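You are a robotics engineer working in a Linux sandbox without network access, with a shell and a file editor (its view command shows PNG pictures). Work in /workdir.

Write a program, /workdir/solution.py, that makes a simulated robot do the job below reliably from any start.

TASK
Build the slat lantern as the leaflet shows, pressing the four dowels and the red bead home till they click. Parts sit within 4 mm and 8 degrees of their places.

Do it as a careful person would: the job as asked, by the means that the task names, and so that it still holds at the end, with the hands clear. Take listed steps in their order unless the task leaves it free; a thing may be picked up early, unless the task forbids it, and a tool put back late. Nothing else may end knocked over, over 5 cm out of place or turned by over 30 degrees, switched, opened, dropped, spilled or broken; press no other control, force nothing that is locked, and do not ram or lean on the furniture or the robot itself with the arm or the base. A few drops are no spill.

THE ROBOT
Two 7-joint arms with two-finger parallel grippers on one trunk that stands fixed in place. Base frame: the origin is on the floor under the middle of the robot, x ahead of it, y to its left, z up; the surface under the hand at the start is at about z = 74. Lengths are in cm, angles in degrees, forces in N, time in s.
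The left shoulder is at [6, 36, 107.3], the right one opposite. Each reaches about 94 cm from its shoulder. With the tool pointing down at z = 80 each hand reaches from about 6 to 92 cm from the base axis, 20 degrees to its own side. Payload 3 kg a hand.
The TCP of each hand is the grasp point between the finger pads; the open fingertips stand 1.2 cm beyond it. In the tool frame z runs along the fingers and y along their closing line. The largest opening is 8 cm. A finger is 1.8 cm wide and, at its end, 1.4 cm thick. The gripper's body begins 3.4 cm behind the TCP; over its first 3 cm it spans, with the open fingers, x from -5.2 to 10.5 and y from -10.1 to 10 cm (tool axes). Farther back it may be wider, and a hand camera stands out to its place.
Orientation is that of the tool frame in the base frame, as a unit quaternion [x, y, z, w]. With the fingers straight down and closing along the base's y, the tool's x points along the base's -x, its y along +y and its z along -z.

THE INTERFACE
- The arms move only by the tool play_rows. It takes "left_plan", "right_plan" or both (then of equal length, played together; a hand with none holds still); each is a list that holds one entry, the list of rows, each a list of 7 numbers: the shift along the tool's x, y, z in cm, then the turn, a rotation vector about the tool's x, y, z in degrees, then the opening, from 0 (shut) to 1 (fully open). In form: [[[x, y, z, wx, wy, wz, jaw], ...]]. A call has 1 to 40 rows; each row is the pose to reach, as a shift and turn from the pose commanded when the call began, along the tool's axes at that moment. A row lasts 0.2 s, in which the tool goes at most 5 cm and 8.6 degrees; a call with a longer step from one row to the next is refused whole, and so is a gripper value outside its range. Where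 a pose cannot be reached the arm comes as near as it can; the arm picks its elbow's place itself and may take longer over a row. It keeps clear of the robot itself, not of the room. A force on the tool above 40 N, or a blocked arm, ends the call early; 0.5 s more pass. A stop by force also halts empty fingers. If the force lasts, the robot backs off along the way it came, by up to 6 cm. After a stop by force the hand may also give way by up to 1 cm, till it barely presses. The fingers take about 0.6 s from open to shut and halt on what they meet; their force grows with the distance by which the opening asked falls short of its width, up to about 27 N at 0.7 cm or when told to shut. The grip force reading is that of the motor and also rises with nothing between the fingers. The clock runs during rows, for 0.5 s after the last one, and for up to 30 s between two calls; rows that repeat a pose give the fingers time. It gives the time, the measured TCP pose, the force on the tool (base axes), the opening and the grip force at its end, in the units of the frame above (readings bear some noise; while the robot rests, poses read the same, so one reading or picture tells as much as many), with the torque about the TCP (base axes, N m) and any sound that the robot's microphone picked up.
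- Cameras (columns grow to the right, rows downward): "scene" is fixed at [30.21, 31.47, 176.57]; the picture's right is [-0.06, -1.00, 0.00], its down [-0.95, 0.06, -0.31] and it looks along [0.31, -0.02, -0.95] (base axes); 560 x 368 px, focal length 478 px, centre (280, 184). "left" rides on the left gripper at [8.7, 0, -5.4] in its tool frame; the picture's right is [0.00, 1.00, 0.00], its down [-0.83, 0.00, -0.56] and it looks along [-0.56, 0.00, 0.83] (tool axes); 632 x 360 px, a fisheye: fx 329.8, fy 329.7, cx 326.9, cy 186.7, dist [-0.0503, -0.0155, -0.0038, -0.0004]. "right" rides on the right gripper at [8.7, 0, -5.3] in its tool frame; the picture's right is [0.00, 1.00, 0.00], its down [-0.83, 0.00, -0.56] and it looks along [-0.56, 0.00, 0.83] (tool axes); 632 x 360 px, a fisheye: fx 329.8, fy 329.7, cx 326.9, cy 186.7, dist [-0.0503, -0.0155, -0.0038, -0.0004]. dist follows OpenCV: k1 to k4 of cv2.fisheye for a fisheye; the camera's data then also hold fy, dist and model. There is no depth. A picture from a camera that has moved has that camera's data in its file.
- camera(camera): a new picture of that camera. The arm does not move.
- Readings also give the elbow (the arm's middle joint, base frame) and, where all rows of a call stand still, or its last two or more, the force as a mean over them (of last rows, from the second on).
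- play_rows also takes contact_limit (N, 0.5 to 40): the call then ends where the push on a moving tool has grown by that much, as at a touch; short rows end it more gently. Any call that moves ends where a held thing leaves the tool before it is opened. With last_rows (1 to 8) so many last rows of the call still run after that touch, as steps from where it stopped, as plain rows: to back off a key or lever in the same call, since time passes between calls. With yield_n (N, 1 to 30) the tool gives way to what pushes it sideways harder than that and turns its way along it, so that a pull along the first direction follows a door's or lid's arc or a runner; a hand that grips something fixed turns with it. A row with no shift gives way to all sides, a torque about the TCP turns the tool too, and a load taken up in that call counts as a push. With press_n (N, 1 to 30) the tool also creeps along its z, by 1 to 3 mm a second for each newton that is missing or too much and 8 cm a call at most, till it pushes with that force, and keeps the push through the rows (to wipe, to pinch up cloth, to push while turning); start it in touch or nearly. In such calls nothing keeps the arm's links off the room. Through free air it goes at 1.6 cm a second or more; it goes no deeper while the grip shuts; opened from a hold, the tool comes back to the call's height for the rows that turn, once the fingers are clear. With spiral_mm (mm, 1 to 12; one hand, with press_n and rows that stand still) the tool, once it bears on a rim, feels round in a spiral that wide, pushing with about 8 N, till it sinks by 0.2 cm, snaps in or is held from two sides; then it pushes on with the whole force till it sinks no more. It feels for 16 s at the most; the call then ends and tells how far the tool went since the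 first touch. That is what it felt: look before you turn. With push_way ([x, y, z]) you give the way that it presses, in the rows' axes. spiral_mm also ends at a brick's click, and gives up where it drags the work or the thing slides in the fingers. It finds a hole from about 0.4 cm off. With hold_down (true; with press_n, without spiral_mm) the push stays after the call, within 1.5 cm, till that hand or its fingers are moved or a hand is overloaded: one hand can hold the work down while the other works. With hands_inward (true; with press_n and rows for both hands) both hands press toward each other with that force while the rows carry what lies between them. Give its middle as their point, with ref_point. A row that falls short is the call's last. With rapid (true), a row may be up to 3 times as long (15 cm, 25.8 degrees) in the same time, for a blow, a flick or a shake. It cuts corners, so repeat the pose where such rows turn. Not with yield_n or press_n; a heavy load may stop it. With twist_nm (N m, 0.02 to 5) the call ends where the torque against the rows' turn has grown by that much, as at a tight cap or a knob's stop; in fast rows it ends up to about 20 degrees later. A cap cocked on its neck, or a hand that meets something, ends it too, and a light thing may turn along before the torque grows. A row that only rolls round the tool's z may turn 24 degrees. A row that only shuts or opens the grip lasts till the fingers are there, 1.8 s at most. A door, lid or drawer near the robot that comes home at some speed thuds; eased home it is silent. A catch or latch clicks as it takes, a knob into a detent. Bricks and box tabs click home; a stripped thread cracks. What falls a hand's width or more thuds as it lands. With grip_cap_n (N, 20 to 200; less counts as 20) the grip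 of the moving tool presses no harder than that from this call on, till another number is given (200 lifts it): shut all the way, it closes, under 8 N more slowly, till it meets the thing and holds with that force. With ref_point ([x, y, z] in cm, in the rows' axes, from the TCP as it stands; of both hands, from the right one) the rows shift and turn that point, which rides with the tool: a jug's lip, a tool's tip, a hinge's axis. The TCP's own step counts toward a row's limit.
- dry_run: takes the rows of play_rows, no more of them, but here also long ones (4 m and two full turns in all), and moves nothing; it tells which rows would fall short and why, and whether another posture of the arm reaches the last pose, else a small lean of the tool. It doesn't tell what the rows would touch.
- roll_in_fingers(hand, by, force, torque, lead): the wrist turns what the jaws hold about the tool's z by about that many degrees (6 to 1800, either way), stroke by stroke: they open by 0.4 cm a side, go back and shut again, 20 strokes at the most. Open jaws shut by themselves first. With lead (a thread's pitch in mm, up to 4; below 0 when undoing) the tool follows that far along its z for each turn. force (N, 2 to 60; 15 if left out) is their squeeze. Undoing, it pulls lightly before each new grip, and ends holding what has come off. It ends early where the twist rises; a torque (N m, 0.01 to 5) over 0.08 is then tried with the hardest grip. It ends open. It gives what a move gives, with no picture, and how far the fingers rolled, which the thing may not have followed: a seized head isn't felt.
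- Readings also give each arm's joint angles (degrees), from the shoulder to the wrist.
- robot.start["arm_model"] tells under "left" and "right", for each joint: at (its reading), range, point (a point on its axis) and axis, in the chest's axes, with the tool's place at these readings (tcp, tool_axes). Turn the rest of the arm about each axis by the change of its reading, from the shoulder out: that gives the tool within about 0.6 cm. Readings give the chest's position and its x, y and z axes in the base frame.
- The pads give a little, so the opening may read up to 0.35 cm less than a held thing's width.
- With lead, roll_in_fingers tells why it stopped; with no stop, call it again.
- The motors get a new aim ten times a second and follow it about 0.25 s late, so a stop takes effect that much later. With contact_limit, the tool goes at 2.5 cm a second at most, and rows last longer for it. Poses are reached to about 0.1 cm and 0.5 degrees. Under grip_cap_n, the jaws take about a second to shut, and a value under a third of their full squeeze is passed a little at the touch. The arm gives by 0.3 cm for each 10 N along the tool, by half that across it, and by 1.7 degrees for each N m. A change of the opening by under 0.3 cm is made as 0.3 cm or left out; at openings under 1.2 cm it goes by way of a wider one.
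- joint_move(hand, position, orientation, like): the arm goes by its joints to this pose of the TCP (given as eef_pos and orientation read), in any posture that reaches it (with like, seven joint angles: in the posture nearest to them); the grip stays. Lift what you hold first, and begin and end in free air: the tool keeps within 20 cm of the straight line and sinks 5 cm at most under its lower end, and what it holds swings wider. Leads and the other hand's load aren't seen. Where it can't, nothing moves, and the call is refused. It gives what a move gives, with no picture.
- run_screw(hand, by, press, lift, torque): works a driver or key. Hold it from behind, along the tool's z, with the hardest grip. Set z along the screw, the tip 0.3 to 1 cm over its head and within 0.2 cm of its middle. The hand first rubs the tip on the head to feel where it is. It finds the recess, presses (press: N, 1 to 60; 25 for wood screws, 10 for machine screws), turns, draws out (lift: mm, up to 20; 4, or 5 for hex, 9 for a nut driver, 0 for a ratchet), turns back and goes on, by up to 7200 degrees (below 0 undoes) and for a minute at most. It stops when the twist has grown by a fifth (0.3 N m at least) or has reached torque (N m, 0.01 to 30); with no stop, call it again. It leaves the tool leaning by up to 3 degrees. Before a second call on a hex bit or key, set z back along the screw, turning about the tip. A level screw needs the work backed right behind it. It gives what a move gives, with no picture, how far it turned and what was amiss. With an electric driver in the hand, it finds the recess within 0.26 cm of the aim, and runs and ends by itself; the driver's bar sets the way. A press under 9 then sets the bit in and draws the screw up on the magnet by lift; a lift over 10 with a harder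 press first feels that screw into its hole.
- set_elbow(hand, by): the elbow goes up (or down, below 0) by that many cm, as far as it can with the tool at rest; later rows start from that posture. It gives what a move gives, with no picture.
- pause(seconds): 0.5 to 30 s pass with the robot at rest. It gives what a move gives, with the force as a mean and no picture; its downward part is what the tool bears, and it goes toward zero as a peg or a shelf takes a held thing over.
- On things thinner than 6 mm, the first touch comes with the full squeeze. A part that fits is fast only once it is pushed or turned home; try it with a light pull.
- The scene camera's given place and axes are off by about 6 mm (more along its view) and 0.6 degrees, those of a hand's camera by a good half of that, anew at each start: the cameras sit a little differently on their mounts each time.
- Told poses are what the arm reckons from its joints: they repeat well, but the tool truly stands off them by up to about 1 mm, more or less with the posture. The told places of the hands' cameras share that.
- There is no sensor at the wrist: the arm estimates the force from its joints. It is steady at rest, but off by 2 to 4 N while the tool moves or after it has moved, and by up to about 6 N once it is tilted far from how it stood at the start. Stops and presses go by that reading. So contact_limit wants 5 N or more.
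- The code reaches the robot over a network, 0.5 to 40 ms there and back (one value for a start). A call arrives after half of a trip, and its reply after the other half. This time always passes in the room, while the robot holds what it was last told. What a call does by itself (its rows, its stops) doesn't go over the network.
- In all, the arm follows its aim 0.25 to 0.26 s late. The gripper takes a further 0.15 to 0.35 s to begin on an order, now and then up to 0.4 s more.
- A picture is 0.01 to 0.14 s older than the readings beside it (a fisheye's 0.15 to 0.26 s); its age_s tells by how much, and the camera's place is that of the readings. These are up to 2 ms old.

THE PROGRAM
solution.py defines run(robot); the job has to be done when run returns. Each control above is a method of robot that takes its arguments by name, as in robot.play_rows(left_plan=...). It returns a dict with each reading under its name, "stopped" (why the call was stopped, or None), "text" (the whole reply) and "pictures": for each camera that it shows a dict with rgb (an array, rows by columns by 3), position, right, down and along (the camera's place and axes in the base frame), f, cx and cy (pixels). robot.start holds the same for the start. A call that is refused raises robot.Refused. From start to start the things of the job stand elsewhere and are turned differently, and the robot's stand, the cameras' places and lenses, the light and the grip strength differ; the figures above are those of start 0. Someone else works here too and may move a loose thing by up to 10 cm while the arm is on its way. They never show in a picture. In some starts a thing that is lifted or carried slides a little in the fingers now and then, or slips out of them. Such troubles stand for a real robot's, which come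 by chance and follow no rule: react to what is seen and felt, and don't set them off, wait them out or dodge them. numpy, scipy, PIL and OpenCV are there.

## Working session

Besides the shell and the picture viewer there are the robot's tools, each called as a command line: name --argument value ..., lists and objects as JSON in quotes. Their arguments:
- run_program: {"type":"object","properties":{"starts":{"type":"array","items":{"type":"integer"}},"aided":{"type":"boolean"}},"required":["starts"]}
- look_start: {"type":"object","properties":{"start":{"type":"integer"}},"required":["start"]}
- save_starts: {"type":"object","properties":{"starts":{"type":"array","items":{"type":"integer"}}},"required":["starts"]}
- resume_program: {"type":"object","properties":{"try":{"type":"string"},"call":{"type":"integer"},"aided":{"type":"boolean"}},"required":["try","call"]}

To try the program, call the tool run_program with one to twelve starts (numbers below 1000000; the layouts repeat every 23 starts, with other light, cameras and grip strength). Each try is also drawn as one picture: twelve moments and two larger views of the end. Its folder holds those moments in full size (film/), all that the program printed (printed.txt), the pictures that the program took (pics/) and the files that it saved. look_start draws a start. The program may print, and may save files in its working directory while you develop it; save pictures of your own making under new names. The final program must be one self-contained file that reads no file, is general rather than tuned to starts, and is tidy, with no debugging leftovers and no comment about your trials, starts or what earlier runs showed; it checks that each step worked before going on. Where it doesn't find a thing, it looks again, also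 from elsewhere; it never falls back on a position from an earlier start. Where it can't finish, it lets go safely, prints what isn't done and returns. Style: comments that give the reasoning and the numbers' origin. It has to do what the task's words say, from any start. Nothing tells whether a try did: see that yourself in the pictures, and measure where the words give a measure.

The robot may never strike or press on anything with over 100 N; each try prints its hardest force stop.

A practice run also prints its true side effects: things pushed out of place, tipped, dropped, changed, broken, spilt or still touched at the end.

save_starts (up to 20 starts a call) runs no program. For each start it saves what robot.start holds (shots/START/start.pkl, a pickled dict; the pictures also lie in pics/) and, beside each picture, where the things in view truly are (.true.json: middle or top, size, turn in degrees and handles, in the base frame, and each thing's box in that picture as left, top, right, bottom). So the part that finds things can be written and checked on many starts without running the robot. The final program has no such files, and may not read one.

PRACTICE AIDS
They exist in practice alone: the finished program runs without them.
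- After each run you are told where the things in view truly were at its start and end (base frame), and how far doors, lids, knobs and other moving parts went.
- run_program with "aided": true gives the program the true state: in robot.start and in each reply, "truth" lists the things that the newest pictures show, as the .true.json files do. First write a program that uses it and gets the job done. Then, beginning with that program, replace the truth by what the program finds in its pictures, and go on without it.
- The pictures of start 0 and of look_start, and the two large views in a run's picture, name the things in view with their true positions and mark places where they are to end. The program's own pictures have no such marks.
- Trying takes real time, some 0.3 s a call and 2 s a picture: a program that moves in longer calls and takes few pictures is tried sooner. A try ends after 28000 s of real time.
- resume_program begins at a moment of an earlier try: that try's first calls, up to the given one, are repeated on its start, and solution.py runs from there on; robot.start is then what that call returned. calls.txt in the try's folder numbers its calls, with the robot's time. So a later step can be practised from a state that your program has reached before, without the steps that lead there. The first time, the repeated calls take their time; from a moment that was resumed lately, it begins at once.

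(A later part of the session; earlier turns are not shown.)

```bash
cd /workdir && cat dev/parts/70_grips.py dev/parts/75_plan.py
```

```text
# ---------------------------------------------------------------------------------------------
# Grips and places
# ---------------------------------------------------------------------------------------------
# How high over a standing thing's foot the fingertips stay. They have to clear the ring (tea light),
# the plate (roof) and the knob (bead); shade and dowel are held at the top.
FLOORS = {"slat": 0.3, "light": 0.8, "shade": 4.2, "dowel": 7.6, "roof": 0.9, "bead": 0.45}
PRESSED = ("dowel", "bead")
PAD = 0.45  # the point of the pads, beyond the TCP, that is put on the thing's axis
HOVER = 6.5  # a hand looks from this high over its grip; a whole slat is in view from there
ACROSS = np.array([0.0, 1.0, 0.0])  # the closing line, in the tool frame

Grip = namedtuple("Grip", "cost pose opening pitch offset")


def width_of(load):
    """How wide a load is between the fingers."""
    if load.kind == "slat":
        return SLAT_WIDE if abs(load.pose.rot[1, 1]) > 0.7 else SLAT_HIGH
    return 2 * (KNOB_RADIUS if load.kind == "roof" else load.high[0])


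def pinch(spot, yaw, pitch, lean=0.0, opening=0.0):
    """The tool's pose with the pads over a spot and the lowest corner of the fingertips level with it."""
    pose = tool(spot, yaw, pitch) @ Pose(rot=turn("x", lean))
    return pose.lifted(np.abs(pose.rot[2]) @ [0.9, opening / 2 + 1.4, TIP - PAD]) @ Pose([0, 0, -PAD])


def grip_spots(thing, bearing):
    """Where the fingertips may go on a thing, by their offset from its middle; and the hand's yaws."""
    if thing.kind != "slat" and thing.pose.tilt < 8:
        spots = {0: thing.pose.outward(UP * FLOORS[thing.kind])}
        if thing.kind == "light":  # by its plastic flame it can be fetched from 0.8 farther away
            spots[4] = thing.pose.outward(UP * (LIGHT_HIGH + 0.3)) - 0.25 * turn("z", bearing)[:, 0]
        return spots, bearing + np.arange(0, 360, 15)
    x, y, z = thing.pose.rot.T
    if thing.kind == "slat":
        along, across, depth = x, y if abs(y[2]) < 0.7 else z, SLAT_HIGH / 2 - FLOORS["slat"]
    else:
        along, across, depth = z, cross(UP, z), min(thing.high[0] - 0.18, 0.6)
    offsets = {"shade": (0, -1, 1, -2, 2), "light": (-0.85,), "roof": (0,), "bead": (0,)}.get(
        thing.kind, (0, -1, 1, -2, 2, -3, 3, -4, 4, -4.7, 4.7))
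    return {d: thing.middle + d * along - depth * UP for d in offsets}, heading(across) + np.array([90, -90])


def grips(thing, arm, askew=False):
    """The ways in which an arm could reach and grip a thing, the plainest first.

    A pitch about the closing line adds reach and takes the hand away from what stands beside the
    thing; so does a grip off a slat's middle. In a tight corner the closing line may also be askew
    or lean, for the pads turn a slat square as they shut.
    """
    bearing, found = heading(thing.pose.pos - arm.shoulder), []
    spots, yaws = grip_spots(thing, bearing)
    width = width_of(held(thing, tool(thing.middle, yaws[0])))
    slants = itertools.product((0, -15, 15, -30, 30, -40, 40), (0, -6, 6, -12, 12)) if askew else [(0, 0)]
    for (skew, lean), yaw, offset, pitch in itertools.product(slants, yaws, spots, (0, *range(-44, 45, 8))):
        slopes = np.abs(np.tan(np.radians([skew, lean])))
        span = width * np.hypot(1, slopes[0]) + slopes @ [1.8, 1.2]
        pose = pinch(spots[offset], yaw + skew, pitch, lean, span + 0.8)
        if arm.reaches(pose):
            cost = abs(pitch) / 12 + 0.8 * abs(offset) + abs(wrap(yaw - bearing)) / 70
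            cost += abs(skew) / 10 + abs(lean) / 4 + max(0, 2 - arm.spare(pose)) / 2
            found += [Grip(cost + extra, pose, span + 2 * gap, pitch, offset)
                      for gap, extra in ([(0.4, 0)] if askew else [(0.75, 0), (0.4, 0.4), (0.25, 1.5)])]
    return sorted(found, key=lambda grip: grip.cost)


# A push on a slat: a spot on its side and a direction, in its own frame, and the longest stroke.
# Pushed in the middle it goes straight; pushed near an end it turns, by 25 degrees at the most.
Push = namedtuple("Push", "spot way longest")
HOOK_DEEP, HOOK_GAP = 0.7, 0.3  # how far under the top the fingertips go, and how far behind the side


def pushes(slat):
    half_long, half_wide, top = slat.high
    kinds = ((0, 0, 12), (0, -25, 12), (0, 25, 12), (-4.5, 0, 3.5), (4.5, 0, 3.5))
    across = [Push(np.array([x, -side * half_wide, top]), side * turn("z", swerve)[:, 1], longest)
              for x, swerve, longest in kinds for side in (1, -1)]
    return across + [Push(np.array([-side * half_long, 0, top]), np.array([side, 0, 0]), 12) for side in (1, -1)]


def pushed(slat, push, length):
    """The slat after a stroke. With even friction it turns about a point 2.8 beyond its middle."""
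    x = push.spot[0]
    if not 0 < abs(x) < slat.high[0]:
        return slat.at(slat.pose @ Pose(push.way * length))
    pivot = np.array([-2.8 * np.sign(x), 0, 0])
    angle = np.degrees(np.arctan(push.way[1] * length / (x - pivot[0])))
    return slat.at(slat.pose @ Pose(pivot, turn("z", angle)) @ Pose(-pivot))


def hooks(slat, arm, push):
    """The ways to put the shut fingertips just behind the spot of a push, the plainest first.

    The hand is 20 cm wide along its closing line but thin across it, so that it gets behind a slat
    that lies too near to the wall to be gripped.
    """
    edges = np.array(list(itertools.product((-0.9, 0.9), (-1.4, 1.4), np.linspace(-1, TIP, 23))))
    inward = slat.pose.rot @ np.round(push.way)
    found = []
    for yaw, pitch in itertools.product(range(0, 360, 15), range(-40, 41, 8)):
        hand = tool((0, 0, 0), heading(inward) + yaw, pitch)
        points = hand.outward(edges)
        lowest = points[:, 2].min()
        points = points[points[:, 2] <= lowest + HOOK_DEEP + 0.05]
        ahead = points @ inward
        bearing = points[ahead > ahead.max() - 0.02].mean(0)  # a corner, or the middle of a face
        pose = hand.shifted(slat.pose.outward(push.spot) - HOOK_GAP * inward - [*bearing[:2], lowest + HOOK_DEEP])
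        if arm.reaches(pose):
            cost = abs(pitch) / 12 + (yaw % 90 > 0) * 3 + abs(wrap(heading(inward) + yaw)) / 140
            found.append(Grip(cost, pose, 0.0, pitch, yaw))
    return sorted(found, key=lambda grip: grip.cost)


def held(thing, pose, width=None):
    """The thing in the frame of the tool that grips it: the pads turn it square and draw it to their middle.

    Its top is toward the wrist where it has a choice, and a round thing's y axis is laid along the
    closing line. The width, if given, tells by which faces a slat is held.
    """
    if thing.kind in REVERSIBLE and thing.pose.rot[:, 2] @ pose.rot[:, 2] > 0.14:
        thing = thing.turned(OVER)
    own = pose.inverse() @ thing.pose
    x, y, z = own.rot.T
    if thing.kind == "slat":
        flat = abs(y[1]) > abs(z[1]) if width is None else width > (SLAT_WIDE + SLAT_HIGH) / 2 - 0.06
        face = y if flat else z
    else:
        face = unit(ACROSS - z * z[1])
    own = Pose([0, 0, PAD], from_vector(swing(face * np.sign(face[1]), ACROSS))) @ own.shifted([0, 0, -PAD])
    own = own.shifted(-ACROSS * own.outward(thing.centre)[1])
    if thing.is_round:
        own = frame(own.pos, own.rot[:, 2], cross(ACROSS, own.rot[:, 2]))
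    # Of these two only the lower part is looked for: their tops lie in the hand's shadow.
    foot = {"light": [(0, LIGHT_RADIUS - 0.1), (0.1, LIGHT_RADIUS)], "bead": BEAD_FOOT}.get(thing.kind)
    if foot:
        radius, high = foot[-1][1], {"light": LIGHT_HIGH, "bead": BEAD_HIGH}[thing.kind]
        lower = Round(foot + [(high / 2, radius)], LOOKS[thing.name][0])
        return Thing(thing.name, own, [lower, post(radius, high / 2, high)])
    return Thing(thing.name, own)


def approach(pose):
    """The way to a grip, along the fingers; the thing is in the middle of the picture all along it."""
    return [pose @ Pose([0, 0, -HOVER * share]) for share in (1, 0.6, 0.3, 0)]


def lift_off(thing, pose):
    """Where the hand rises to from a grip: straight up, a dowel till it is out of its hole."""
    return pose.lifted(2.8 if thing.kind == "dowel" else 1.0)


def places(name, done):
    """Where the next part of this name may go, in the base's frame; done lists the parts there."""
    kind, top = name.split()[-1], BASE_HIGH
    if kind == "dowel":
        spots = [standing(x, y, 0, top - DOWEL_SUNK) for x in (-HOLE, HOLE) for y in (-HOLE, HOLE)]
    elif kind == "slat":
        # The lowest pair lies along the base's grain, each further one across the one before.
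        layer = LAYERS.index(name.split()[0])
        spots = [standing(0, 0, 90 * layer, top + layer * SLAT_HIGH) @ Pose([0, y, 0]) for y in (-HOLE, HOLE)]
    else:
        top += {"roof": len(LAYERS) * SLAT_HIGH, "bead": len(LAYERS) * SLAT_HIGH + KNOB_TOP}.get(kind, 0)
        spots = [standing(0, 0, 0, top)]
    return [s for s in spots if not any(t.name == name and norm(t.place.pos - s.pos) < 3 for t in done)]


DOWEL_TOP = BASE_HIGH - DOWEL_SUNK + DOWEL_LONG


def entry(name):
    """How high over the base's foot a part is when it begins to engage, and when it is let go.

    A slat is let go on the dowels as soon as the inner finger comes to the shade's rim.
    """
    kind, seat = name.split()[-1], places(name, [])[0].pos[2]
    if kind == "slat":
        return DOWEL_TOP, BASE_HIGH + SHADE_HIGH
    return {"light": BASE_HIGH + RING_HIGH, "shade": BASE_HIGH + FLAME_TOP, "dowel": BASE_HIGH,
            "roof": DOWEL_TOP, "bead": seat + PIN_TOP - KNOB_TOP}[kind], seat
# ---------------------------------------------------------------------------------------------
# Planning
# ---------------------------------------------------------------------------------------------
# A way to get at a thing. Its action is to "build" it in (the goal is a place on the base), to "shift"
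# it (to a pose on the table) or to "push" it (by a stroke); blockers have to be moved first.
Option = namedtuple("Option", "cost arm thing action grip goal blockers")
AIM = SLIDE + 0.5  # a part is lined up this high over where it begins to engage


def rests_for(thing):
    """How a thing may be put down, the best first, each with a cost.

    One grip turns a thing by a quarter at the most, about the closing line. So a slat that has
    fallen on its side is first stood on end, and then laid flat by its other faces. With a thing
    as low as the bead, the table leaves the hand no room for a full quarter.
    """
    upright = thing.stands or isinstance(thing, Seated)
    rests = [(UPRIGHT, 5)] if upright or thing.kind != "dowel" else []
    if not upright:
        rests += {"slat": [(ON_END, 8)], "light": [(TIPPED, 8)], "bead": [(TIPPED, 8)]}.get(thing.kind, [])
        rests += [(ON_SIDE, 30)] if thing.kind not in ("roof", "shade") else []
    return rests


def is_built_in(thing):
    return isinstance(thing, Seated) and thing.holder.kind == "base"


def up_to_free(options):
    """The options up to the first that nothing is in the way of."""
    for option in options:
        yield option
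        if not option.blockers:
            return


class Planner(Bench):
    """Chooses grips, places and what to move first."""

    @property
    def base(self):
        for base in self.named("base"):
            return base
        raise Trouble("the base isn't to be seen")

    def lantern(self):
        """The room that the finished lantern takes."""
        return Thing("lantern", self.base.pose, [block(SLAT_LONG, SLAT_LONG, DOWEL_TOP)])

    def is_fresh(self, grip):
        """Whether a grip is unlike those that have failed."""
        return not any(norm(grip.pose.pos - pose.pos) < 0.8
                       and norm(to_vector(pose.rot.T @ grip.pose.rot)) < 10 for pose in self.failed)

    def movable(self, things):
        return all(t in self.things and t.kind in FLOORS and not is_built_in(t) for t in things)

    def blockers(self, arm, space, poses, width):
        """The parts in the way of these poses, or None if something is that can't be moved."""
        found = set()
        for pose in poses:
            found |= in_way(arm, space, pose, width)
            if arm.spare(pose) < -0.5 or not self.movable(found):
                return None
        return found

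    def is_clear(self, arm, space, poses, width, room=None):
        """Whether a hand can take all of these poses without moving anything first."""
        return all(arm.reaches(p) and not in_way(arm, space, p, width, room=room)
                   for p in poses) and arm.can_lean(poses[0], space)

    @staticmethod
    def ends(arm, load, spot):
        """The load's poses that suit a spot, each with the tool's pose; the easiest for the wrist first."""
        ends = [(spot @ t, spot @ t @ load.pose.inverse()) for t in turns_of(load)]
        return sorted(ends, key=lambda end: abs(arm.roll(end[1]) + ROLL_MIDDLE))

    def best_place(self, arm, load, room=None):
        """The place on the lantern, turned as suits the hand, where a load can go; or None."""
        space, (engage, release), opening = self.space(), entry(load.name), width_of(load) + 0.8
        spots = [self.base.pose @ place for place in places(load.name, self.on(self.base))]
        # The far places come first, so that the hand never has to lean over what it has built.
        for spot in sorted(spots, key=lambda spot: -norm(spot.pos - arm.shoulder)):
            for pose, end in self.ends(arm, load, spot):
                poses = [end.lifted(TABLE + z - spot.pos[2]) for z in (release, engage + AIM)]
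                if self.is_clear(arm, space, poses, opening, room):
                    return self.base.pose.inverse() @ pose
        return None

    def spots(self, thing, rest):
        """Poses on the table where a thing would be easy for the left hand to take, the best first.

        Best are those in the middle of the front, with room for a finger all round. To right a
        thing the hand has to lean far over, so what isn't upright is kept apart from what is tall.
        """
        space = self.space(without=[thing], also=[self.lantern()])
        others = [t for t in self.things if t is not thing]
        parts, found = Space(others, []), []
        if rest is UPRIGHT:
            apart = [t for t in others if t in self.loose and not t.stands and thing.high[2] > 3]
        else:
            apart = [t for t in others if t.kind in ("base", "shade")]
        yaws = (0, 90, 180, 270) if rest is not UPRIGHT else (0,) if thing.is_round else (0, 90)
        for x, y, yaw in itertools.product(np.arange(3, 30, 1.5), np.arange(-69, -8, 1.5), yaws):
            laid = thing.laid(self.room.corner.outward([x, y, 0]), turn("z", yaw) @ rest)
            on_table = self.room.on_table(laid.pose.outward(laid.bounds), 0.6).all()
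            if on_table and not parts.touched(laid, 1.2):
                cost = abs(x - 10) + abs(y + 40) / 2 + yaw % 180 / 12 + 30 * len(parts.touched(laid, 2.4))
                cost += sum(4 * max(0, 22 - norm(laid.middle - t.middle)) for t in apart)
                found.append((cost + 100 * (norm(laid.middle - thing.middle) < 6), laid))
        ranked = (laid for _, laid in sorted(found, key=lambda f: f[0]))
        easy = (laid.pose for laid in ranked if rest is not UPRIGHT or any(
            self.blockers(self.left, space, approach(g.pose), g.opening) == set()
            for g in grips(laid, self.left)[:18] if g.cost < 3))
        yield from itertools.islice(easy, 40 if rest is UPRIGHT else 160)

    def free_spot(self, arm, load, spots):
        """The first of the spots, turned as suits the hand, where it can put the load down; or None."""
        space, opening = self.space(also=self.other(arm).resting_body()), width_of(load) + 0.8
        for spot in spots:
            for pose, end in self.ends(arm, load, spot):
                # Where the fingertips would meet the table first, the load is let go a little over it.
                short = TABLE + 0.2 - arm.finger_pair(end, opening).lowest
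                poses = approach(end.lifted(max(short, 0)))[::-1] + [end.lifted(3)]
                if short < 0.8 and self.is_clear(arm, space, poses, opening):
                    return pose
        return None

    def grip_options(self, thing, arm, goal_for, action, extra=0, askew=False):
        """The options by a grip; goal_for tells where the thing can go when it is held in some way."""
        space, goals, tried = self.space(also=self.other(arm).resting_body()), {}, []
        for grip in grips(thing, arm, askew):
            poor = thing.kind not in PRESSED and (abs(grip.offset) > 2 or grip.cost > 7)
            poor |= thing.kind != "dowel" and thing.pose.tilt > 30
            if not self.is_fresh(grip) or action == "build" and poor:
                continue
            poses = approach(grip.pose)[::-1] + [lift_off(thing, grip.pose)]
            blockers = self.blockers(arm, space, poses, grip.opening)
            if blockers is None or thing in blockers or any(b <= blockers for b in tried):
                continue
            load = held(thing, grip.pose)
            if askew and space.touched(load.at(grip.pose @ load.pose), 0.05) - {thing, self.room.table}:
                continue  # as the pads turn the slat square, it would knock its neighbour away
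            key = (*np.round(load.pose.pos * 4), *np.round(load.pose.rot.ravel() * 20))
            if key not in goals:
                goals[key] = goal_for(load)
            if goals[key] and arm.can_lean(grip.pose, space):
                tried.append(blockers)
                yield Option(grip.cost + extra, arm, thing, action, grip, goals[key], blockers)

    def build_options(self, thing, arm):
        return self.grip_options(thing, arm, lambda load: self.best_place(arm, load), "build")

    def shift_options(self, thing, arm, rest, extra, askew=False):
        spots = lru_cache(lambda: list(self.spots(thing, rest)))
        return self.grip_options(thing, arm, lambda load: self.free_spot(arm, load, spots()), "shift", extra, askew)

    def sweep(self, slat, push):
        """The lengths of a push that a slat has room for, each with the parts that it would meet."""
        rest, swept = self.space(without=[slat], also=[self.lantern()]), set()
        for length in np.arange(1.5, push.longest + 0.1, 1):
            end = pushed(slat, push, length)
            swept = swept | rest.touched(end, 0.4) - {self.room.table}
            if not self.movable(swept) or not self.room.on_table(end.pose.outward(0.7 * end.bounds)).all():
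                return
            yield length, swept

    def freeing(self, slat, arm, push):
        """The lengths of a push that take a slat to where it can be gripped, each with the parts in the way."""
        rest, tried = self.space(without=[slat], also=[self.lantern()]), []
        for length, swept in self.sweep(slat, push):
            end = pushed(slat, push, length)
            # A slat may not go quite as reckoned, so a grip has to be free a little earlier, too.
            earlier = pushed(slat, push, length - 0.6).pose @ end.pose.inverse()
            for grip in [g for g in grips(end, arm) if g.cost < 7 and g.opening > SLAT_WIDE + 0.6][:80]:
                poses = [grip.pose, earlier @ grip.pose, approach(grip.pose)[0]]
                blockers = self.blockers(arm, rest, poses, grip.opening)
                if blockers is not None and not any(b <= swept | blockers for b in tried):
                    tried.append(swept | blockers)
                    yield length, swept | blockers
            if any(b <= swept for b in tried):
                return

    def push_options(self, slat, arm, push, strokes):
        """The options for a push, by strokes that are given with the parts in their way."""
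        space, rest = (self.space(without=ones, also=self.other(arm).resting_body()) for ones in ([], [slat]))
        way = slat.pose.rot @ push.way
        checked = ((hook, self.blockers(arm, space, approach(hook.pose)[::-1], 0))
                   for hook in hooks(slat, arm, push) if self.is_fresh(hook))
        starts = list(itertools.islice((c for c in checked if c[1] is not None and slat not in c[1]), 20))
        for length, in_front in strokes if starts else ():
            for hook, above in starts:
                poses = [hook.pose.shifted(way * d) for d in np.arange(length + HOOK_GAP, 0, -1.5)]
                along = self.blockers(arm, rest, poses + approach(poses[0])[:-1], 0)
                if along is not None and all(arm.reaches(p) for p in poses):
                    yield Option(5 + hook.cost + length / 4, arm, slat, "push", hook, (push, length),
                                 in_front | above | along)
                    if above | along <= in_front:
                        break

    def searches(self, things, build, askew):
        """Groups of searches for options, from the plain ones to the awkward ones."""
        arms, loose = (self.left, self.right), [t for t in things if self.movable([t])]
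        yield [self.build_options(t, self.left) for t in things if build]
        yield [self.build_options(t, self.right) for t in things if t.kind == "dowel" and build]
        for rank, arm in itertools.product(range(3), arms):
            yield [self.shift_options(t, arm, *rest) for t in loose for rest in rests_for(t)[rank:rank + 1]]
        slats = [t for t in loose if t.kind == "slat" and t.stands]
        yield [itertools.chain(*(self.push_options(t, arm, push, self.freeing(t, arm, push)) for push in pushes(t)))
               for t in slats for arm in arms]
        for arm in arms if askew else ():
            yield [self.shift_options(t, arm, *rest, askew=True) for t in loose if t.kind == "slat"
                   for rest in rests_for(t)[::2]]

    def options(self, things, build, askew):
        """The options for some things, the best first. The plain ones spare the search for others."""
        found = []
        for group in self.searches(things, build, askew):
            found += [option for search in group for option in up_to_free(search)]
            if any(not option.blockers for option in found):
                break
        return sorted(found, key=lambda option: option.cost + 8 * len(option.blockers))

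    def first_move(self, things, build, askew=False, waiting=frozenset(), known=None):
        """What to do first in order to get at one of the things, or None.

        waiting are the things that wait for these to be moved; known keeps the options found.
        """
        known = {} if known is None else known
        key = (tuple(things), build)
        if key not in known:
            known[key] = self.options(things, build, askew)
        for option in known[key]:
            if not option.blockers:
                return option
            if option.blockers & waiting or len(waiting) >= 3:
                continue
            moves = [self.first_move([b], False, askew, waiting | {option.thing}, known) for b in option.blockers]
            if all(moves):
                return min(moves, key=lambda move: move.cost)
        return None

    def detour(self, thing):
        """A push, of a slat or of one beside it, that frees nothing yet but opens a way to do so; or None."""
        near = [t for t in self.loose if t.kind == "slat" and t.stands and thing.distance(t.skin()).min() < 3]
        for slat, arm in itertools.product(near, (self.left, self.right)):
            for push in pushes(slat):
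                strokes = [stroke for stroke in self.sweep(slat, push) if stroke[0] in (3.5, 7.5)]
                for option in [o for o in self.push_options(slat, arm, push, strokes) if not o.blockers]:
                    before, slat.pose = slat.pose, pushed(slat, *option.goal).pose
                    leads_on, slat.pose = self.first_move([thing], True), before
                    if leads_on:
                        return option
        return None

    def hemmed_in(self, thing):
        """Whether a part lies so near to the base that the growing lantern would bar every grip."""
        if norm(thing.pose.pos - self.base.pose.pos) > 20 or thing.kind not in ("slat", "roof", "bead"):
            return False
        space = self.space(without=self.seated, also=[self.lantern()])
        return all(self.blockers(self.left, space, approach(g.pose), g.opening) is None
                   for g in grips(thing, self.left) if g.cost < 5)
```

```bash
cd /workdir && cat dev/parts/80_hands.py dev/parts/85_seating.py
```

```text
# ---------------------------------------------------------------------------------------------
# Handling parts
# ---------------------------------------------------------------------------------------------
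def holds(arm, load):
    """Whether the opening is that of the load; the pads give by up to 0.35."""
    widths = [width_of(load), 2 * FLAME_RADIUS] if load.kind == "light" else [width_of(load)]
    return any(-0.5 < arm.width - width < 0.25 for width in widths)


class Handler(Planner):
    """Picks parts up, pushes them and puts them down."""

    def reach_for(self, arm, thing, pose, then=()):
        """Looks at a thing from above a grip, and goes down to that grip.

        then are the poses that are to follow, for which the elbow is set beforehand.
        """
        own = thing.pose.inverse() @ pose
        self.failed.append(pose)  # till it has worked
        self.travel(arm, arm.drawn_in(approach(pose)[0]), [pose, *then])
        view = self.look(arm)
        found = self.is_there(getattr(thing, "holder", thing), [view])
        snap("over " + thing.name, [view], [thing])  # DEV
        if not found:
            self.failed.pop()
            self.loose = [t for t in self.loose if t is not thing]
            raise Trouble(f"the {thing.name} isn't where it was")
        way = approach(thing.pose @ own)
        stopped = arm.move(way[1], way[-1], pace=0.5, settle=1, contact_limit=TOUCH)
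        trace("down", stopped, arm.pose.pos - way[-1].pos, arm.force, arm.joints)  # DEV
        if not arm.pose.close_to(way[-1]):
            arm.move(way[0])
            raise Trouble(f"the fingers met something on their way to the {thing.name}")
        self.failed.pop()

    @staticmethod
    def lower(arm, goal, pace=0.25, limit=7.0):
        """Goes down gently till it touches; gives how far short of the goal it ended."""
        stopped = arm.move(goal, pace=pace, contact_limit=limit)
        trace("lower", stopped, arm.pose.pos - goal.pos, arm.force, arm.width)  # DEV
        return arm.pose.pos[2] - goal.pos[2]

    @staticmethod
    def draw_back(arm):
        arm.move(arm.drawn_in(approach(arm.pose)[0]), pace=2, settle=2)

    def pick(self, arm, thing, grip, bound):
        """Grips and lifts a thing; bound is the pose that the thing is bound for."""
        arm.set_fingers(grip.opening)
        self.reach_for(arm, thing, grip.pose, [bound @ held(thing, grip.pose).pose.inverse()])
        pose = arm.pose
        arm.set_fingers(0, grip_cap_n=20 if thing.kind == "shade" else 200)
        load = held(thing, pose, arm.width)
        trace("gripped", thing.name, arm.width, arm.force, load.pose)  # DEV
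        if not holds(arm, load):
            self.failed.append(grip.pose)
            self.let_go(arm, grip.opening)
            raise Trouble(f"the fingers missed the {thing.name}")
        (self.loose if thing in self.loose else self.seated).remove(thing)
        arm.load, arm.source = load, thing
        stopped = arm.move(lift_off(thing, arm.pose), pace=1.2)
        trace("lifted", stopped, arm.width, arm.force)  # DEV
        self.check_grip(arm)

    @staticmethod
    def check_grip(arm):
        if not holds(arm, arm.load):
            raise Trouble(f"the {arm.load.name} has slipped out of the fingers")

    def let_go(self, arm, opening=None):
        """Opens by 0.4 on each side, unless an opening is given, and draws back."""
        opening, arm.load = opening or width_of(arm.load) + 0.8, None
        arm.set_fingers(opening)
        self.draw_back(arm)

    def see_load(self, arm, views):
        """Finds how the load sits in the fingers, and tells if it could. The pads leave it free in their
        own plane only.

        One view can't tell the bead's depth from its height, so it is first taken not to have slid.
        """
        self.check_grip(arm)
        before = arm.carried()
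        if before.kind == "bead":
            freedoms = [(0.3, 0.1, 0, 0, 0, 0), (0.05, 0.1, 1, 0, 0.5, 0)]
        elif before.kind == "roof":
            freedoms = [(0.3, 0.3, 1, 3, 3, 3)]
        else:
            squeezed = np.abs(arm.load.pose.rot[1]).round()  # its axis along the closing line
            freedoms = [np.r_[1 - 0.9 * squeezed, (0.6 + 7.4 * squeezed) * [1, 1, not before.is_round]]]
        for freedom in freedoms:
            load = arm.carried()
            score = fit(load, views, freedom, self.things, (1.0, 0.5, 0.25, 0.15))
            trace("load", load.name, score, arm.carried().pose.inverse() @ load.pose)  # DEV
            if score > 0.3 and (freedom is freedoms[-1] or norm(load.middle - before.middle) < 0.4):
                arm.load = load.at(arm.pose.inverse() @ load.pose)
                return True
        snap("noload", views, [arm.carried()])  # DEV
        return False

    def put_down(self, arm, thing):
        """Stands the load where thing is: on the table, or back in the rack."""
        def end():
            turns = [thing.pose @ t @ arm.load.pose.inverse() for t in turns_of(thing)]
            return min(turns, key=lambda pose: norm(to_vector(pose.rot.T @ planned.rot)))

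        planned = thing.pose @ arm.load.pose.inverse()
        self.travel(arm, lift_off(thing, planned).lifted(SLIDE), [planned])
        view = self.look(arm)
        self.see_load(arm, [view])  # one that points away from the camera is put down by touch alone
        snap("put " + arm.load.name, [view], [arm.carried(), thing])  # DEV
        arm.move(lift_off(thing, end()), pace=1)
        if self.lower(arm, end().lifted(-0.4)) > 1.2:
            arm.move(lift_off(thing, end()), pace=1)
            raise Trouble(f"something is in the way of the {thing.name}")
        self.check_grip(arm)
        (self.seated if isinstance(thing, Seated) else self.loose).append(thing)
        self.let_go(arm)
        if 5 < thing.pose.tilt < 30:
            thing.pose = thing.laid(thing.middle, UPRIGHT).pose
        if not self.is_there(getattr(thing, "holder", thing), [self.look(arm)]):
            raise Trouble(f"the {thing.name} hasn't stayed where it was put")

    def push(self, arm, slat, hook, push, length):
        """Pushes a slat along the table with the shut fingertips."""
        def stroke():
            return slat.pose.rot @ push.way

        arm.set_fingers(0)
        self.reach_for(arm, slat, hook.pose, [hook.pose.shifted(stroke() * length)])
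        start = arm.pose
        stopped = arm.move(start.shifted(stroke() * (length + HOOK_GAP)), pace=0.5, settle=1, contact_limit=TOUCH)
        gone = (arm.pose.pos - start.pos) @ stroke() - HOOK_GAP
        trace("pushed", stopped, length, gone, arm.force)  # DEV
        arm.move(arm.pose.shifted(-HOOK_GAP * stroke()))
        slat.pose = pushed(slat, push, max(gone, 0)).pose
        self.draw_back(arm)
        self.failed.append(hook.pose)  # should the slat not have followed, it is tried in another way
        view = self.look(arm)
        found = self.is_there(slat, [view], (1.6, 0.8, 0.4, 0.2))
        snap("pushed", [view], [slat])  # DEV
        if not found:
            raise Trouble(f"the {slat.name} hasn't gone where it was pushed")
# ---------------------------------------------------------------------------------------------
# Putting parts on the lantern
# ---------------------------------------------------------------------------------------------
# Where a part doesn't go in as aimed, it is tried again a little to each side.
FEELS = [(0, 0, 0), (0, 0, 0), (0.2, 0, 0), (-0.2, 0, 0), (0, 0.2, 0), (0, -0.2, 0)]
GIVE, HARDEST = 0.06, 37.0  # far out, the arm gives by this much for each N; it stops by itself at 40 N


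class Fitter(Handler):
    """Lines parts up with the lantern, lowers them into their places and presses them home."""

    def face(self, arm, target, bearings):
        """Puts a hand where it sees a point from the side, along one of the bearings; tells if it could."""
        for bearing, far, high in itertools.product(bearings, (24, 29, 19), (9.5, 14)):
            spot = tool(target + UP * high - far * turn("z", bearing)[:, 0], bearing, 14)
            if self.route(arm, spot):
                if not arm.load:
                    arm.set_fingers(8)
                self.travel(arm, spot)
                return True
        return False

    def post_witness(self, arm):
        """Has the other hand look along the closing line, to see the lean that the hand's own camera can't."""
        witness, bearing = self.other(arm), heading(arm.pose.rot[:, 1])
        bearing += 180 * (np.sin(np.radians(bearing)) * witness.sign > 0)
        return self.face(witness, arm.carried().middle, bearing + np.array([0, -20, 20, -35, 35]))

    def see_lantern(self, arm, witnessed):
        """Finds the lantern in the hand's view and the witness's; gives these views.

        The witness's view is tied to the lantern, so that the errors of both cameras drop out. Close
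        up, much of the outline is wood against wood, so that less of it has to be found.
        """
        views = [self.look(arm), self.look(self.other(arm)).detach()] if witnessed else [self.look(arm)]
        base, before = self.base, self.base.pose
        score = fit(base, views, (0.3, 0.3, 0, 0, 0, 2), self.scene(), (0.6, 0.3, 0.2), self.riders(base),
                    [view.camera for view in views[1:]])
        trace("lantern", score, base.pose.pos - before.pos, wrap(base.pose.yaw - before.yaw), views[-1].camera.mount if witnessed else "")  # DEV
        if score < 0.33:
            snap("nobase", views, [self.base, *self.on(self.base)])  # DEV
            base.pose = before
            raise Trouble("the base isn't where it was")
        return views

    def see_both(self, arm, witnessed):
        """Finds the lantern and the load. Both are seen in one picture, and so alike in error."""
        views = self.see_lantern(arm, witnessed)
        if arm.load.kind == "bead":
            self.sits_right(next(t for t in self.seated if t.kind == "roof"), views)
        if not self.see_load(arm, views):
            raise Trouble(f"the {arm.load.name} isn't seen as it should sit in the fingers")
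        snap("aim " + arm.load.name, views, [arm.carried(), self.base, *self.on(self.base)])  # DEV

    def as_built(self, thing, place):
        """A place, shifted and turned to suit what the part goes on: the dowels' tops, or the roof's pin."""
        if thing.kind == "bead":
            roof = next(t for t in self.seated if t.kind == "roof")
            return Pose(roof.place.outward([0, 0, KNOB_TOP]), place.rot)
        if thing.kind not in ("slat", "roof"):
            return place
        tops = place.inward([t.place.outward(UP * DOWEL_LONG) for t in self.on(self.base) if t.kind == "dowel"])
        tops = tops[np.abs(tops[:, 1]) < thing.high[1]] * [1, 1, 0]
        holes = np.round(tops / HOLE) * HOLE
        return place @ Pose(tops.mean(0), turn("z", np.degrees(cross(holes, tops)[:, 2].sum() / (holes ** 2).sum())))

    def over(self, arm, place, height):
        """The tool's pose that holds the load over a place on the base, with its foot at a height."""
        lined_up = self.base.pose @ self.as_built(arm.load, place)
        return lined_up.lifted(height - place.pos[2]) @ arm.load.pose.inverse()

    def aim(self, arm, place, witnessed):
        """Lines the load up just over its place."""
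        for _ in range(4):
            self.see_both(arm, witnessed)
            goal = self.over(arm, place, entry(arm.load.name)[0] + AIM)
            trace("aim", goal.pos - arm.pose.pos, to_vector(goal.rot @ arm.pose.rot.T), arm.joints)  # DEV
            if arm.pose.close_to(goal):
                return
            self.travel(arm, goal)
        raise Trouble(f"the {arm.load.name} can't be lined up")

    @staticmethod
    def press(arm, end):
        """Presses straight down toward the tool's pose end, till it clicks, and eases off again.

        A part stays as it stands at the click, and the arm gives sideways under the load. So it goes
        by short steps, each of which also takes the tool back onto the line.
        """
        asked = arm.pose
        while not arm.clicked and arm.force[2] < HARDEST - 2 and min(arm.pose.pos[2], asked.pos[2] + 3) > end.pos[2] - 0.5:
            step = Pose([*end.pos[:2], arm.pose.pos[2] - min(0.25, GIVE * (HARDEST - arm.force[2]))], end.rot)
            asked = asked @ arm.pose.inverse() @ step
            stopped = arm.play([step] * 2)
            trace("press", stopped, arm.clicked, arm.pose.pos - end.pos, to_vector(arm.pose.rot @ end.rot.T), arm.force, arm.width)  # DEV
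            if stopped:
                return
        arm.play([arm.pose @ asked.inverse() @ arm.pose] * 2)
        trace("eased", arm.pose.pos - end.pos, arm.force)  # DEV

    def insert(self, arm, place, feel, witnessed):
        """Lowers the load into its place, aiming off by feel; tells whether it went in."""
        kind, (engage, release) = arm.load.kind, entry(arm.load.name)

        def at(height):
            return self.over(arm, place, height).shifted(feel)

        def short():
            return arm.pose.pos[2] - at(release).pos[2]

        arm.clicked = False
        arm.move(at(engage + 0.6), pace=0.5, contact_limit=TOUCH)
        self.lower(arm, at(release if kind == "slat" else release - 0.3))
        self.check_grip(arm)
        # These have as little as 0.1 cm of play and may come to bear on a rim; then they feel round.
        perched = {"light": 0.2, "shade": 0.2, "bead": 0.8}.get(kind, np.inf)
        if perched < short() < engage - release + 0.5:
            arm.play([arm.pose] * 8, press_n=10, spiral_mm=4, push_way=(-arm.pose.rot[2]).tolist())
            trace("spiral", short(), arm.pose.pos - at(release).pos, arm.force, arm.clicked)  # DEV
        if kind in ("light", "shade"):
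            return short() < 0.3
        if kind == "bead":
            if short() > perched:
                return False
            self.press(arm, arm.pose.lifted(-short()))
            return True
        if kind == "dowel":
            if short() > engage - release - 0.1:
                return False
            self.press(arm, self.over(arm, place, release))
            if arm.clicked:
                return True
        elif short() > 0.45:
            return False
        # The part may have given way in the fingers instead, so a picture has to confirm it.
        self.see_both(arm, witnessed)
        foot = place.inverse() @ self.base.pose.inverse() @ arm.carried().pose
        trace("in", foot, foot.tilt)  # DEV
        deepest = engage - 0.3 if kind == "dowel" else release + 0.6
        return norm(foot.pos[:2]) < 0.7 and place.pos[2] + foot.pos[2] < deepest

    def seat(self, arm):
        """Puts the load in its place on the lantern, and sees that it sits there."""
        name, kind = arm.load.name, arm.load.kind
        place = self.best_place(arm, arm.load) or self.best_place(arm, arm.load, room=0.1)
        if place is None:
            raise Trouble(f"the {name} can't be put in as it is held")
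        engage, release = entry(name)
        self.travel(arm, self.over(arm, place, engage + AIM), [self.over(arm, place, release)])
        witnessed = kind == "dowel" and self.post_witness(arm)
        for feel in FEELS:
            self.aim(arm, place, witnessed)
            start = arm.pose
            if self.insert(arm, place, feel, witnessed):
                break
            arm.move(start, pace=1, settle=2)
        else:
            raise Trouble(f"the {name} doesn't go in")
        part = Seated(name, self.base, place)
        part.home = arm.clicked or kind not in PRESSED
        self.seated.append(part)
        self.let_go(arm)
        self.check_seat(arm, part, witnessed)

    def sits_right(self, part, views):
        """Whether a part is seen in its place; notes how it sits there.

        Parts have about 0.15 cm of play. A dowel may lean, and a push fit may stand proud.
        """
        twin, others = Thing(part.name, part.pose), [t for t in self.scene() if t is not part]
        rise = 0 if part.home else 0.8
        freedom = {"dowel": (0.1, 0.1, rise, 1.5, 1.5, 0), "bead": (0.1, 0.1, rise, 0, 0, 0),
                   "slat": (0.15, 0.15, 0.15, 0, 0, 1), "roof": (0.15, 0.15, 0.15, 0.5, 0.5, 1)}
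        score = fit(twin, views, freedom.get(part.kind, (0.1, 0.1, 0, 0, 0, 0)), others, (0.5, 0.3, 0.2))
        off = twin.middle - part.middle
        trace("sits", part.name, score, off, self.base.pose.inverse() @ twin.pose, "top", self.base.pose.inward(twin.pose.outward(UP * twin.high[2])))  # DEV
        snap("sits " + part.name, views, [twin])  # DEV
        if score < enough(part) or norm(off[:2]) > 0.4 or abs(off[2]) > 0.3 + rise:
            return False
        if part.kind in freedom:
            part.pose = twin.pose
        return True

    def check_seat(self, arm, part, witnessed):
        """Looks at a part that has been let go: from above and, in doubt, from the side."""
        if self.sits_right(part, self.see_lantern(arm, witnessed)) or part.kind in PRESSED and part.home:
            return
        if self.face(arm, part.middle, heading(part.middle - arm.shoulder) + np.array([0, -20, 20])):
            if self.sits_right(part, self.see_lantern(arm, False)):
                return
        self.seated.remove(part)
        raise Trouble(f"the {part.name} isn't seen in its place")

    def press_home(self, part):
        """Presses a dowel or the bead on its top with the shut fingertips, till it clicks."""
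        arm = self.left
        place = self.as_built(part, min(places(part.name, []), key=lambda p: norm(p.pos - part.place.pos)))
        top, home = (pose.outward([0, 0, part.high[2] + TIP]) for pose in (part.pose, self.base.pose @ place))
        space, bearing = self.space(arm, without=[part]), heading(top - arm.shoulder)
        yaws = [yaw for yaw in sorted(range(0, 360, 15), key=lambda yaw: abs(wrap(yaw - bearing)))
                if arm.reaches(tool(top, yaw)) and not in_way(arm, space, tool(home, yaw), 0.0)]
        if not yaws:
            raise Trouble(f"the top of the {part.name} can't be reached")
        arm.set_fingers(0)
        own = self.base.pose.inverse() @ tool(home, yaws[0])
        self.reach_for(arm, part, tool([*top[:2], home[2] + DOWEL_SUNK + 0.6], yaws[0]))
        arm.clicked = False
        self.lower(arm, arm.pose.lifted(-DOWEL_SUNK - 1))
        self.press(arm, self.base.pose @ own)
        # One that bears the hardest push at its full depth has clicked unheard.
        part.home = arm.clicked or abs(arm.pose.pos[2] - home[2]) < 0.15
        self.draw_back(arm)
        if not part.home:
            raise Trouble(f"the {part.name} doesn't click")
        part.place = place
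        arm.set_fingers(4)
        self.check_seat(arm, part, False)
```

```bash
cd /workdir && cat dev/parts/90_job.py; cat dev/trace.py; cat dev/build.sh; cat dev/sub.py; ls dev runs
```

```text
# ---------------------------------------------------------------------------------------------
# The job
# ---------------------------------------------------------------------------------------------
STEPS = ("tea light", "shade", "dowel", *(colour + " slat" for colour in LAYERS), "roof", "bead")
MOST_MOVES, MOST_TROUBLES = 120, 8


class Builder(Fitter):
    """Works through the leaflet, and takes stock anew whenever something has gone amiss."""

    def open_steps(self):
        done = [t for t in self.seated if is_built_in(t) and t.home]
        return [name for name in STEPS if places(name, done)]

    def next_option(self, name):
        """The next move toward putting in a part of this name."""
        parts = [t for t in self.things if t.name == name and not is_built_in(t)]
        if not parts:
            raise Trouble(f"no {name} is to be found")
        # What has fallen is seen to first, for it may lie on the lantern. What the lantern would hem
        # in is taken away while there is still room over the base. The farthest dowel takes the
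        # most slanting grip, which suits the farthest hole.
        firsts = [([t], t.name == name) for t in self.loose
                  if not t.stands and (t.name == name or t.kind in ("dowel", "slat"))]
        if name == "shade":
            firsts.append(([t for t in self.loose if self.hemmed_in(t)], False))
        if name == "dowel":
            firsts.append(([max(parts, key=lambda t: norm(t.pose.pos - self.left.shoulder))], True))
        options = itertools.chain((self.first_move(*first) for first in [*firsts, (parts, True)]),
                                  (self.first_move([t], True, askew=True) for t in parts),
                                  (self.detour(t) for t in parts))
        for option in filter(None, options):
            return option
        self.failed.clear()
        raise Trouble(f"there is no way to get at the {name}")

    def advance(self, name):
        """Makes one move toward putting in a part of this name."""
        keep(self)  # DEV
        for part in self.on(self.base):
            if not part.home:
                return self.press_home(part)
        for arm in (self.left, self.right):
            if arm.load:
                return self.seat(arm) if arm.load.name == name else self.set_aside(arm)
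        _, arm, thing, action, grip, goal, _ = self.next_option(name)
        trace("=====", name, ":", action, thing.name, arm.side, thing.pose.pos, grip.pitch, grip.offset, grip.opening, goal)  # DEV
        self.park(self.other(arm))
        if action == "push":
            self.push(arm, thing, grip, *goal)
        elif action == "shift":
            self.pick(arm, thing, grip, goal.lifted(2))
            self.set_aside(arm, goal)
        else:
            height = entry(name)[0] + AIM
            self.pick(arm, thing, grip, (self.base.pose @ goal).lifted(height - goal.pos[2]))
            self.seat(arm)

    def set_aside(self, arm, goal=None):
        """Puts a load down: at a goal, or back where it came from, or else on a free spot."""
        load, source = arm.carried(), arm.source
        in_rack = isinstance(source, Seated) and not goal
        first = [goal] if goal else [source.pose] if source.stands or in_rack else []
        others = [] if in_rack else [self.spots(load, rest) for rest, _ in rests_for(load)]
        spot = self.free_spot(arm, arm.load, itertools.chain(first, *others))
        if spot is None:
            raise Trouble(f"there is no room to put the {load.name} down")
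        thing = source if in_rack else Thing(load.name, spot)
        thing.pose = spot
        self.park(self.other(arm))
        self.put_down(arm, thing)

    def free_hands(self):
        """Opens the fingers that have lost their load, and puts down what is still held, if it can."""
        for arm in (self.left, self.right):
            try:
                if arm.load and holds(arm, arm.load):
                    self.set_aside(arm)
            except Trouble as trouble:
                print(trouble)
                trace("TROUBLE too", trouble)  # DEV
            if arm.load and not holds(arm, arm.load):
                self.let_go(arm, 4)

    def recover(self):
        """Frees the hands, takes stock and seeks what is missing."""
        self.free_hands()
        views = self.resurvey()
        # The part that was to go in next may have fallen into its place.
        name = self.open_steps()[0]
        for place in places(name, self.on(self.base)) if self.named("base") else ():
            part = Seated(name, self.base, place)
            part.home = part.kind not in PRESSED
            if name in self.missing() and self.sits_right(part, best_views(part, views, [self.room.leaflet], 3)):
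                self.seated.append(part)
        for name in self.missing():
            if name in self.missing():  # the dowels are found with their rack
                self.seek(name, views)

    def build(self):
        """Goes on till all is done, or till too much has gone amiss over one part."""
        troubles, amiss = Counter(), False
        for _ in range(MOST_MOVES):
            try:
                if amiss and self.open_steps():
                    self.recover()
                amiss = False
                if not self.open_steps():
                    return
                self.advance(self.open_steps()[0])
            except Trouble as trouble:
                print(trouble)
                trace("TROUBLE", trouble)  # DEV
                amiss, stage = True, sum(map(is_built_in, self.seated))
                troubles[stage] += 1
                if troubles[stage] > MOST_TROUBLES:
                    return

    def finish(self):
        """Empties the hands and takes them away. A load that has no place is let go where it touches down."""
        self.free_hands()
        for arm in (self.left, self.right):
            if arm.load:
                self.lower(arm, arm.pose.lifted(TABLE - arm.carried().lowest))
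                self.let_go(arm)
        for arm in (self.left, self.right):
            self.park(arm)


def run(robot):
    robot = Spy(robot)  # DEV
    builder = Builder(robot)
    builder.survey = lambda survey=builder.survey: resumed(builder) or survey()  # DEV
    try:
        builder.survey()
        builder.build()
        builder.finish()
    except Trouble as trouble:
        print(trouble)
    undone = builder.open_steps()
    print("Not done: " + ", ".join(undone) if undone else "The lantern is built.")
import pickle as _pickle, time as _time
np.set_printoptions(precision=2, suppress=True, linewidth=200)
_log = []
_calls = [0]
def trace(*a):
    def f(x):
        if isinstance(x, Pose): return f"({x.pos[0]:.2f},{x.pos[1]:.2f},{x.pos[2]:.2f} r{np.round(to_vector(x.rot),1)})"
        if isinstance(x, (float, np.floating)): return f"{x:.2f}"
        return str(x)
    with open("trace.txt", "a") as o: o.write(f"[{_calls[0]}] " + " ".join(f(x) for x in a) + "\n")
def snap(tag, views, things):
    ims = []
    for v in views:
        im = cv2.resize(v.rgb.astype(np.uint8), None, fx=1.5, fy=1.5, interpolation=cv2.INTER_CUBIC)
        for t in things:
            for s in t.solids:
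                p, n = outline(s, t.pose, v, 4); P = t.pose.outward(p)
                if len(P):
                    for u in v.project(P[v.shows(P)]): cv2.circle(im, tuple(int(k) for k in ((u + .5) * 1.5 - .5).round()), 0, (0, 255, 255), -1)
        ims.append(im[::-1, ::-1])
    cv2.imwrite(f"s{_calls[0]:04d}_{tag.replace(' ', '_')}.jpg", np.hstack(ims)[..., ::-1], [1, 92])
def keep(b):
    _pickle.dump(dict(calls=_calls[0], mounts=[(a.camera.mount, a.camera.grey, a.jaw) for a in (b.left, b.right)], room=(b.room.corner.pos, b.room.foot.pos),
        loose=[(t.name, t.pose.pos, t.pose.rot) for t in b.loose], seated=[(t.name, t.holder.name, t.place.pos, t.place.rot) for t in b.seated]), open(f"state{_calls[0]:04d}.pkl", "wb"))
def restore(b, path):
    d = _pickle.load(open(path, "rb")); _calls[0] = d["calls"]
    for a, (m, g, j) in zip((b.left, b.right), d["mounts"]): a.camera.mount, a.camera.grey, a.jaw = m, g, j
    b.room = Room(Pose(d["room"][0]), Pose(d["room"][1]))
    b.loose = [Thing(n, Pose(p, r)) for n, p, r in d["loose"]]
    b.seated = [Seated(n, b.named(h)[0], Pose(p, r)) for n, h, p, r in d["seated"]]
class Spy:
    def __init__(s, r): s._r = r; s.start = r.start; s.Refused = r.Refused
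    def __getattr__(s, n):
        def call(**k):
            _calls[0] += 1
            r = getattr(s._r, n)(**k)
            with open("replies.txt", "a") as o: o.write(f"[{_calls[0]}] {n} { {a: b for a, b in k.items() if 'plan' not in a} }\n{r['text']}\n")
            return r
        return call
DEV_TROUBLES = 30
RESUME = None
def resumed(b):
    if RESUME: restore(b, RESUME)
    return RESUME
#!/bin/bash
# build.sh [extra files]   dev build;   build.sh final   strips the DEV lines
cd /workdir; : > solution.py
first=1; extra="$@"; [ "$1" = final ] && extra=""
for f in dev/parts/*.py $extra; do [ $first = 1 ] || printf '\n\n' >> solution.py; first=0; cat $f >> solution.py; done
if [ "$1" = final ]; then sed -i '/# DEV$/d' solution.py; else printf '\n\n' >> solution.py; cat dev/trace.py >> solution.py; fi
python3 -m py_compile solution.py && wc -l solution.py
def sub(p,*prs):
    import glob
    p=glob.glob('/workdir/dev/parts/'+p+'*')[0];s=open(p).read()
    for a,b in zip(prs[::2],prs[1::2]):
        assert s.count(a)==1,(p,a,s.count(a));s=s.replace(a,b)
    open(p,'w').write(s)
def cut(p,a,b,new):
    """replace from a (inclusive) to b (exclusive; None = end)"""
    import glob
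    p=glob.glob('/workdir/dev/parts/'+p+'*')[0];s=open(p).read()
    assert s.count(a)==1,(p,a,s.count(a));i=s.index(a);j=len(s) if b is None else s.index(b,i+1)
    open(p,'w').write(s[:i]+new+s[j:])
dev:
base.py
build.sh
cal
cam.py
data.py
exp
fallen.py
lib.py
mont.py
parts
parts_v1
parts_v2
parts_v3
parts_v4
parts_v5
parts_v6
plan_all.sh
plan_test.py
rep.py
resume.sh
stuck.py
sub.py
survey_test.py
top.py
tr.sh
trace.py
why.py
x_drop.py

runs:
003_start5
004_start1
005_start1
006_start1
007_start23
007_start25
007_start26
007_start27
007_start29
007_start30
007_start32
007_start33
007_start36
007_start37
007_start38
007_start42
008_start9
009_start9
010_start9
011_start9
012_start9
013_start9
014_start9
015_start9
016_start10
016_start9
017_start10
017_start9
018_start10
018_start12
018_start14
018_start2
018_start5
018_start8
019_start5
020_start14
020_start15
020_start16
020_start2
020_start5
020_start9
021_start5
022_start47
022_start49
022_start50
022_start53
022_start54
022_start57
022_start58
022_start63
023_start49
023_start50
023_start54
023_start57
023_start58
023_start63
024_start70
024_start71
024_start72
024_start73
024_start74
024_start75
024_start76
024_start77
024_start78
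024_start79
025_start101
025_start102
025_start105
025_start106
025_start110
025_start111
025_start113
025_start114
025_start92
025_start96
025_start97
025_start98
```

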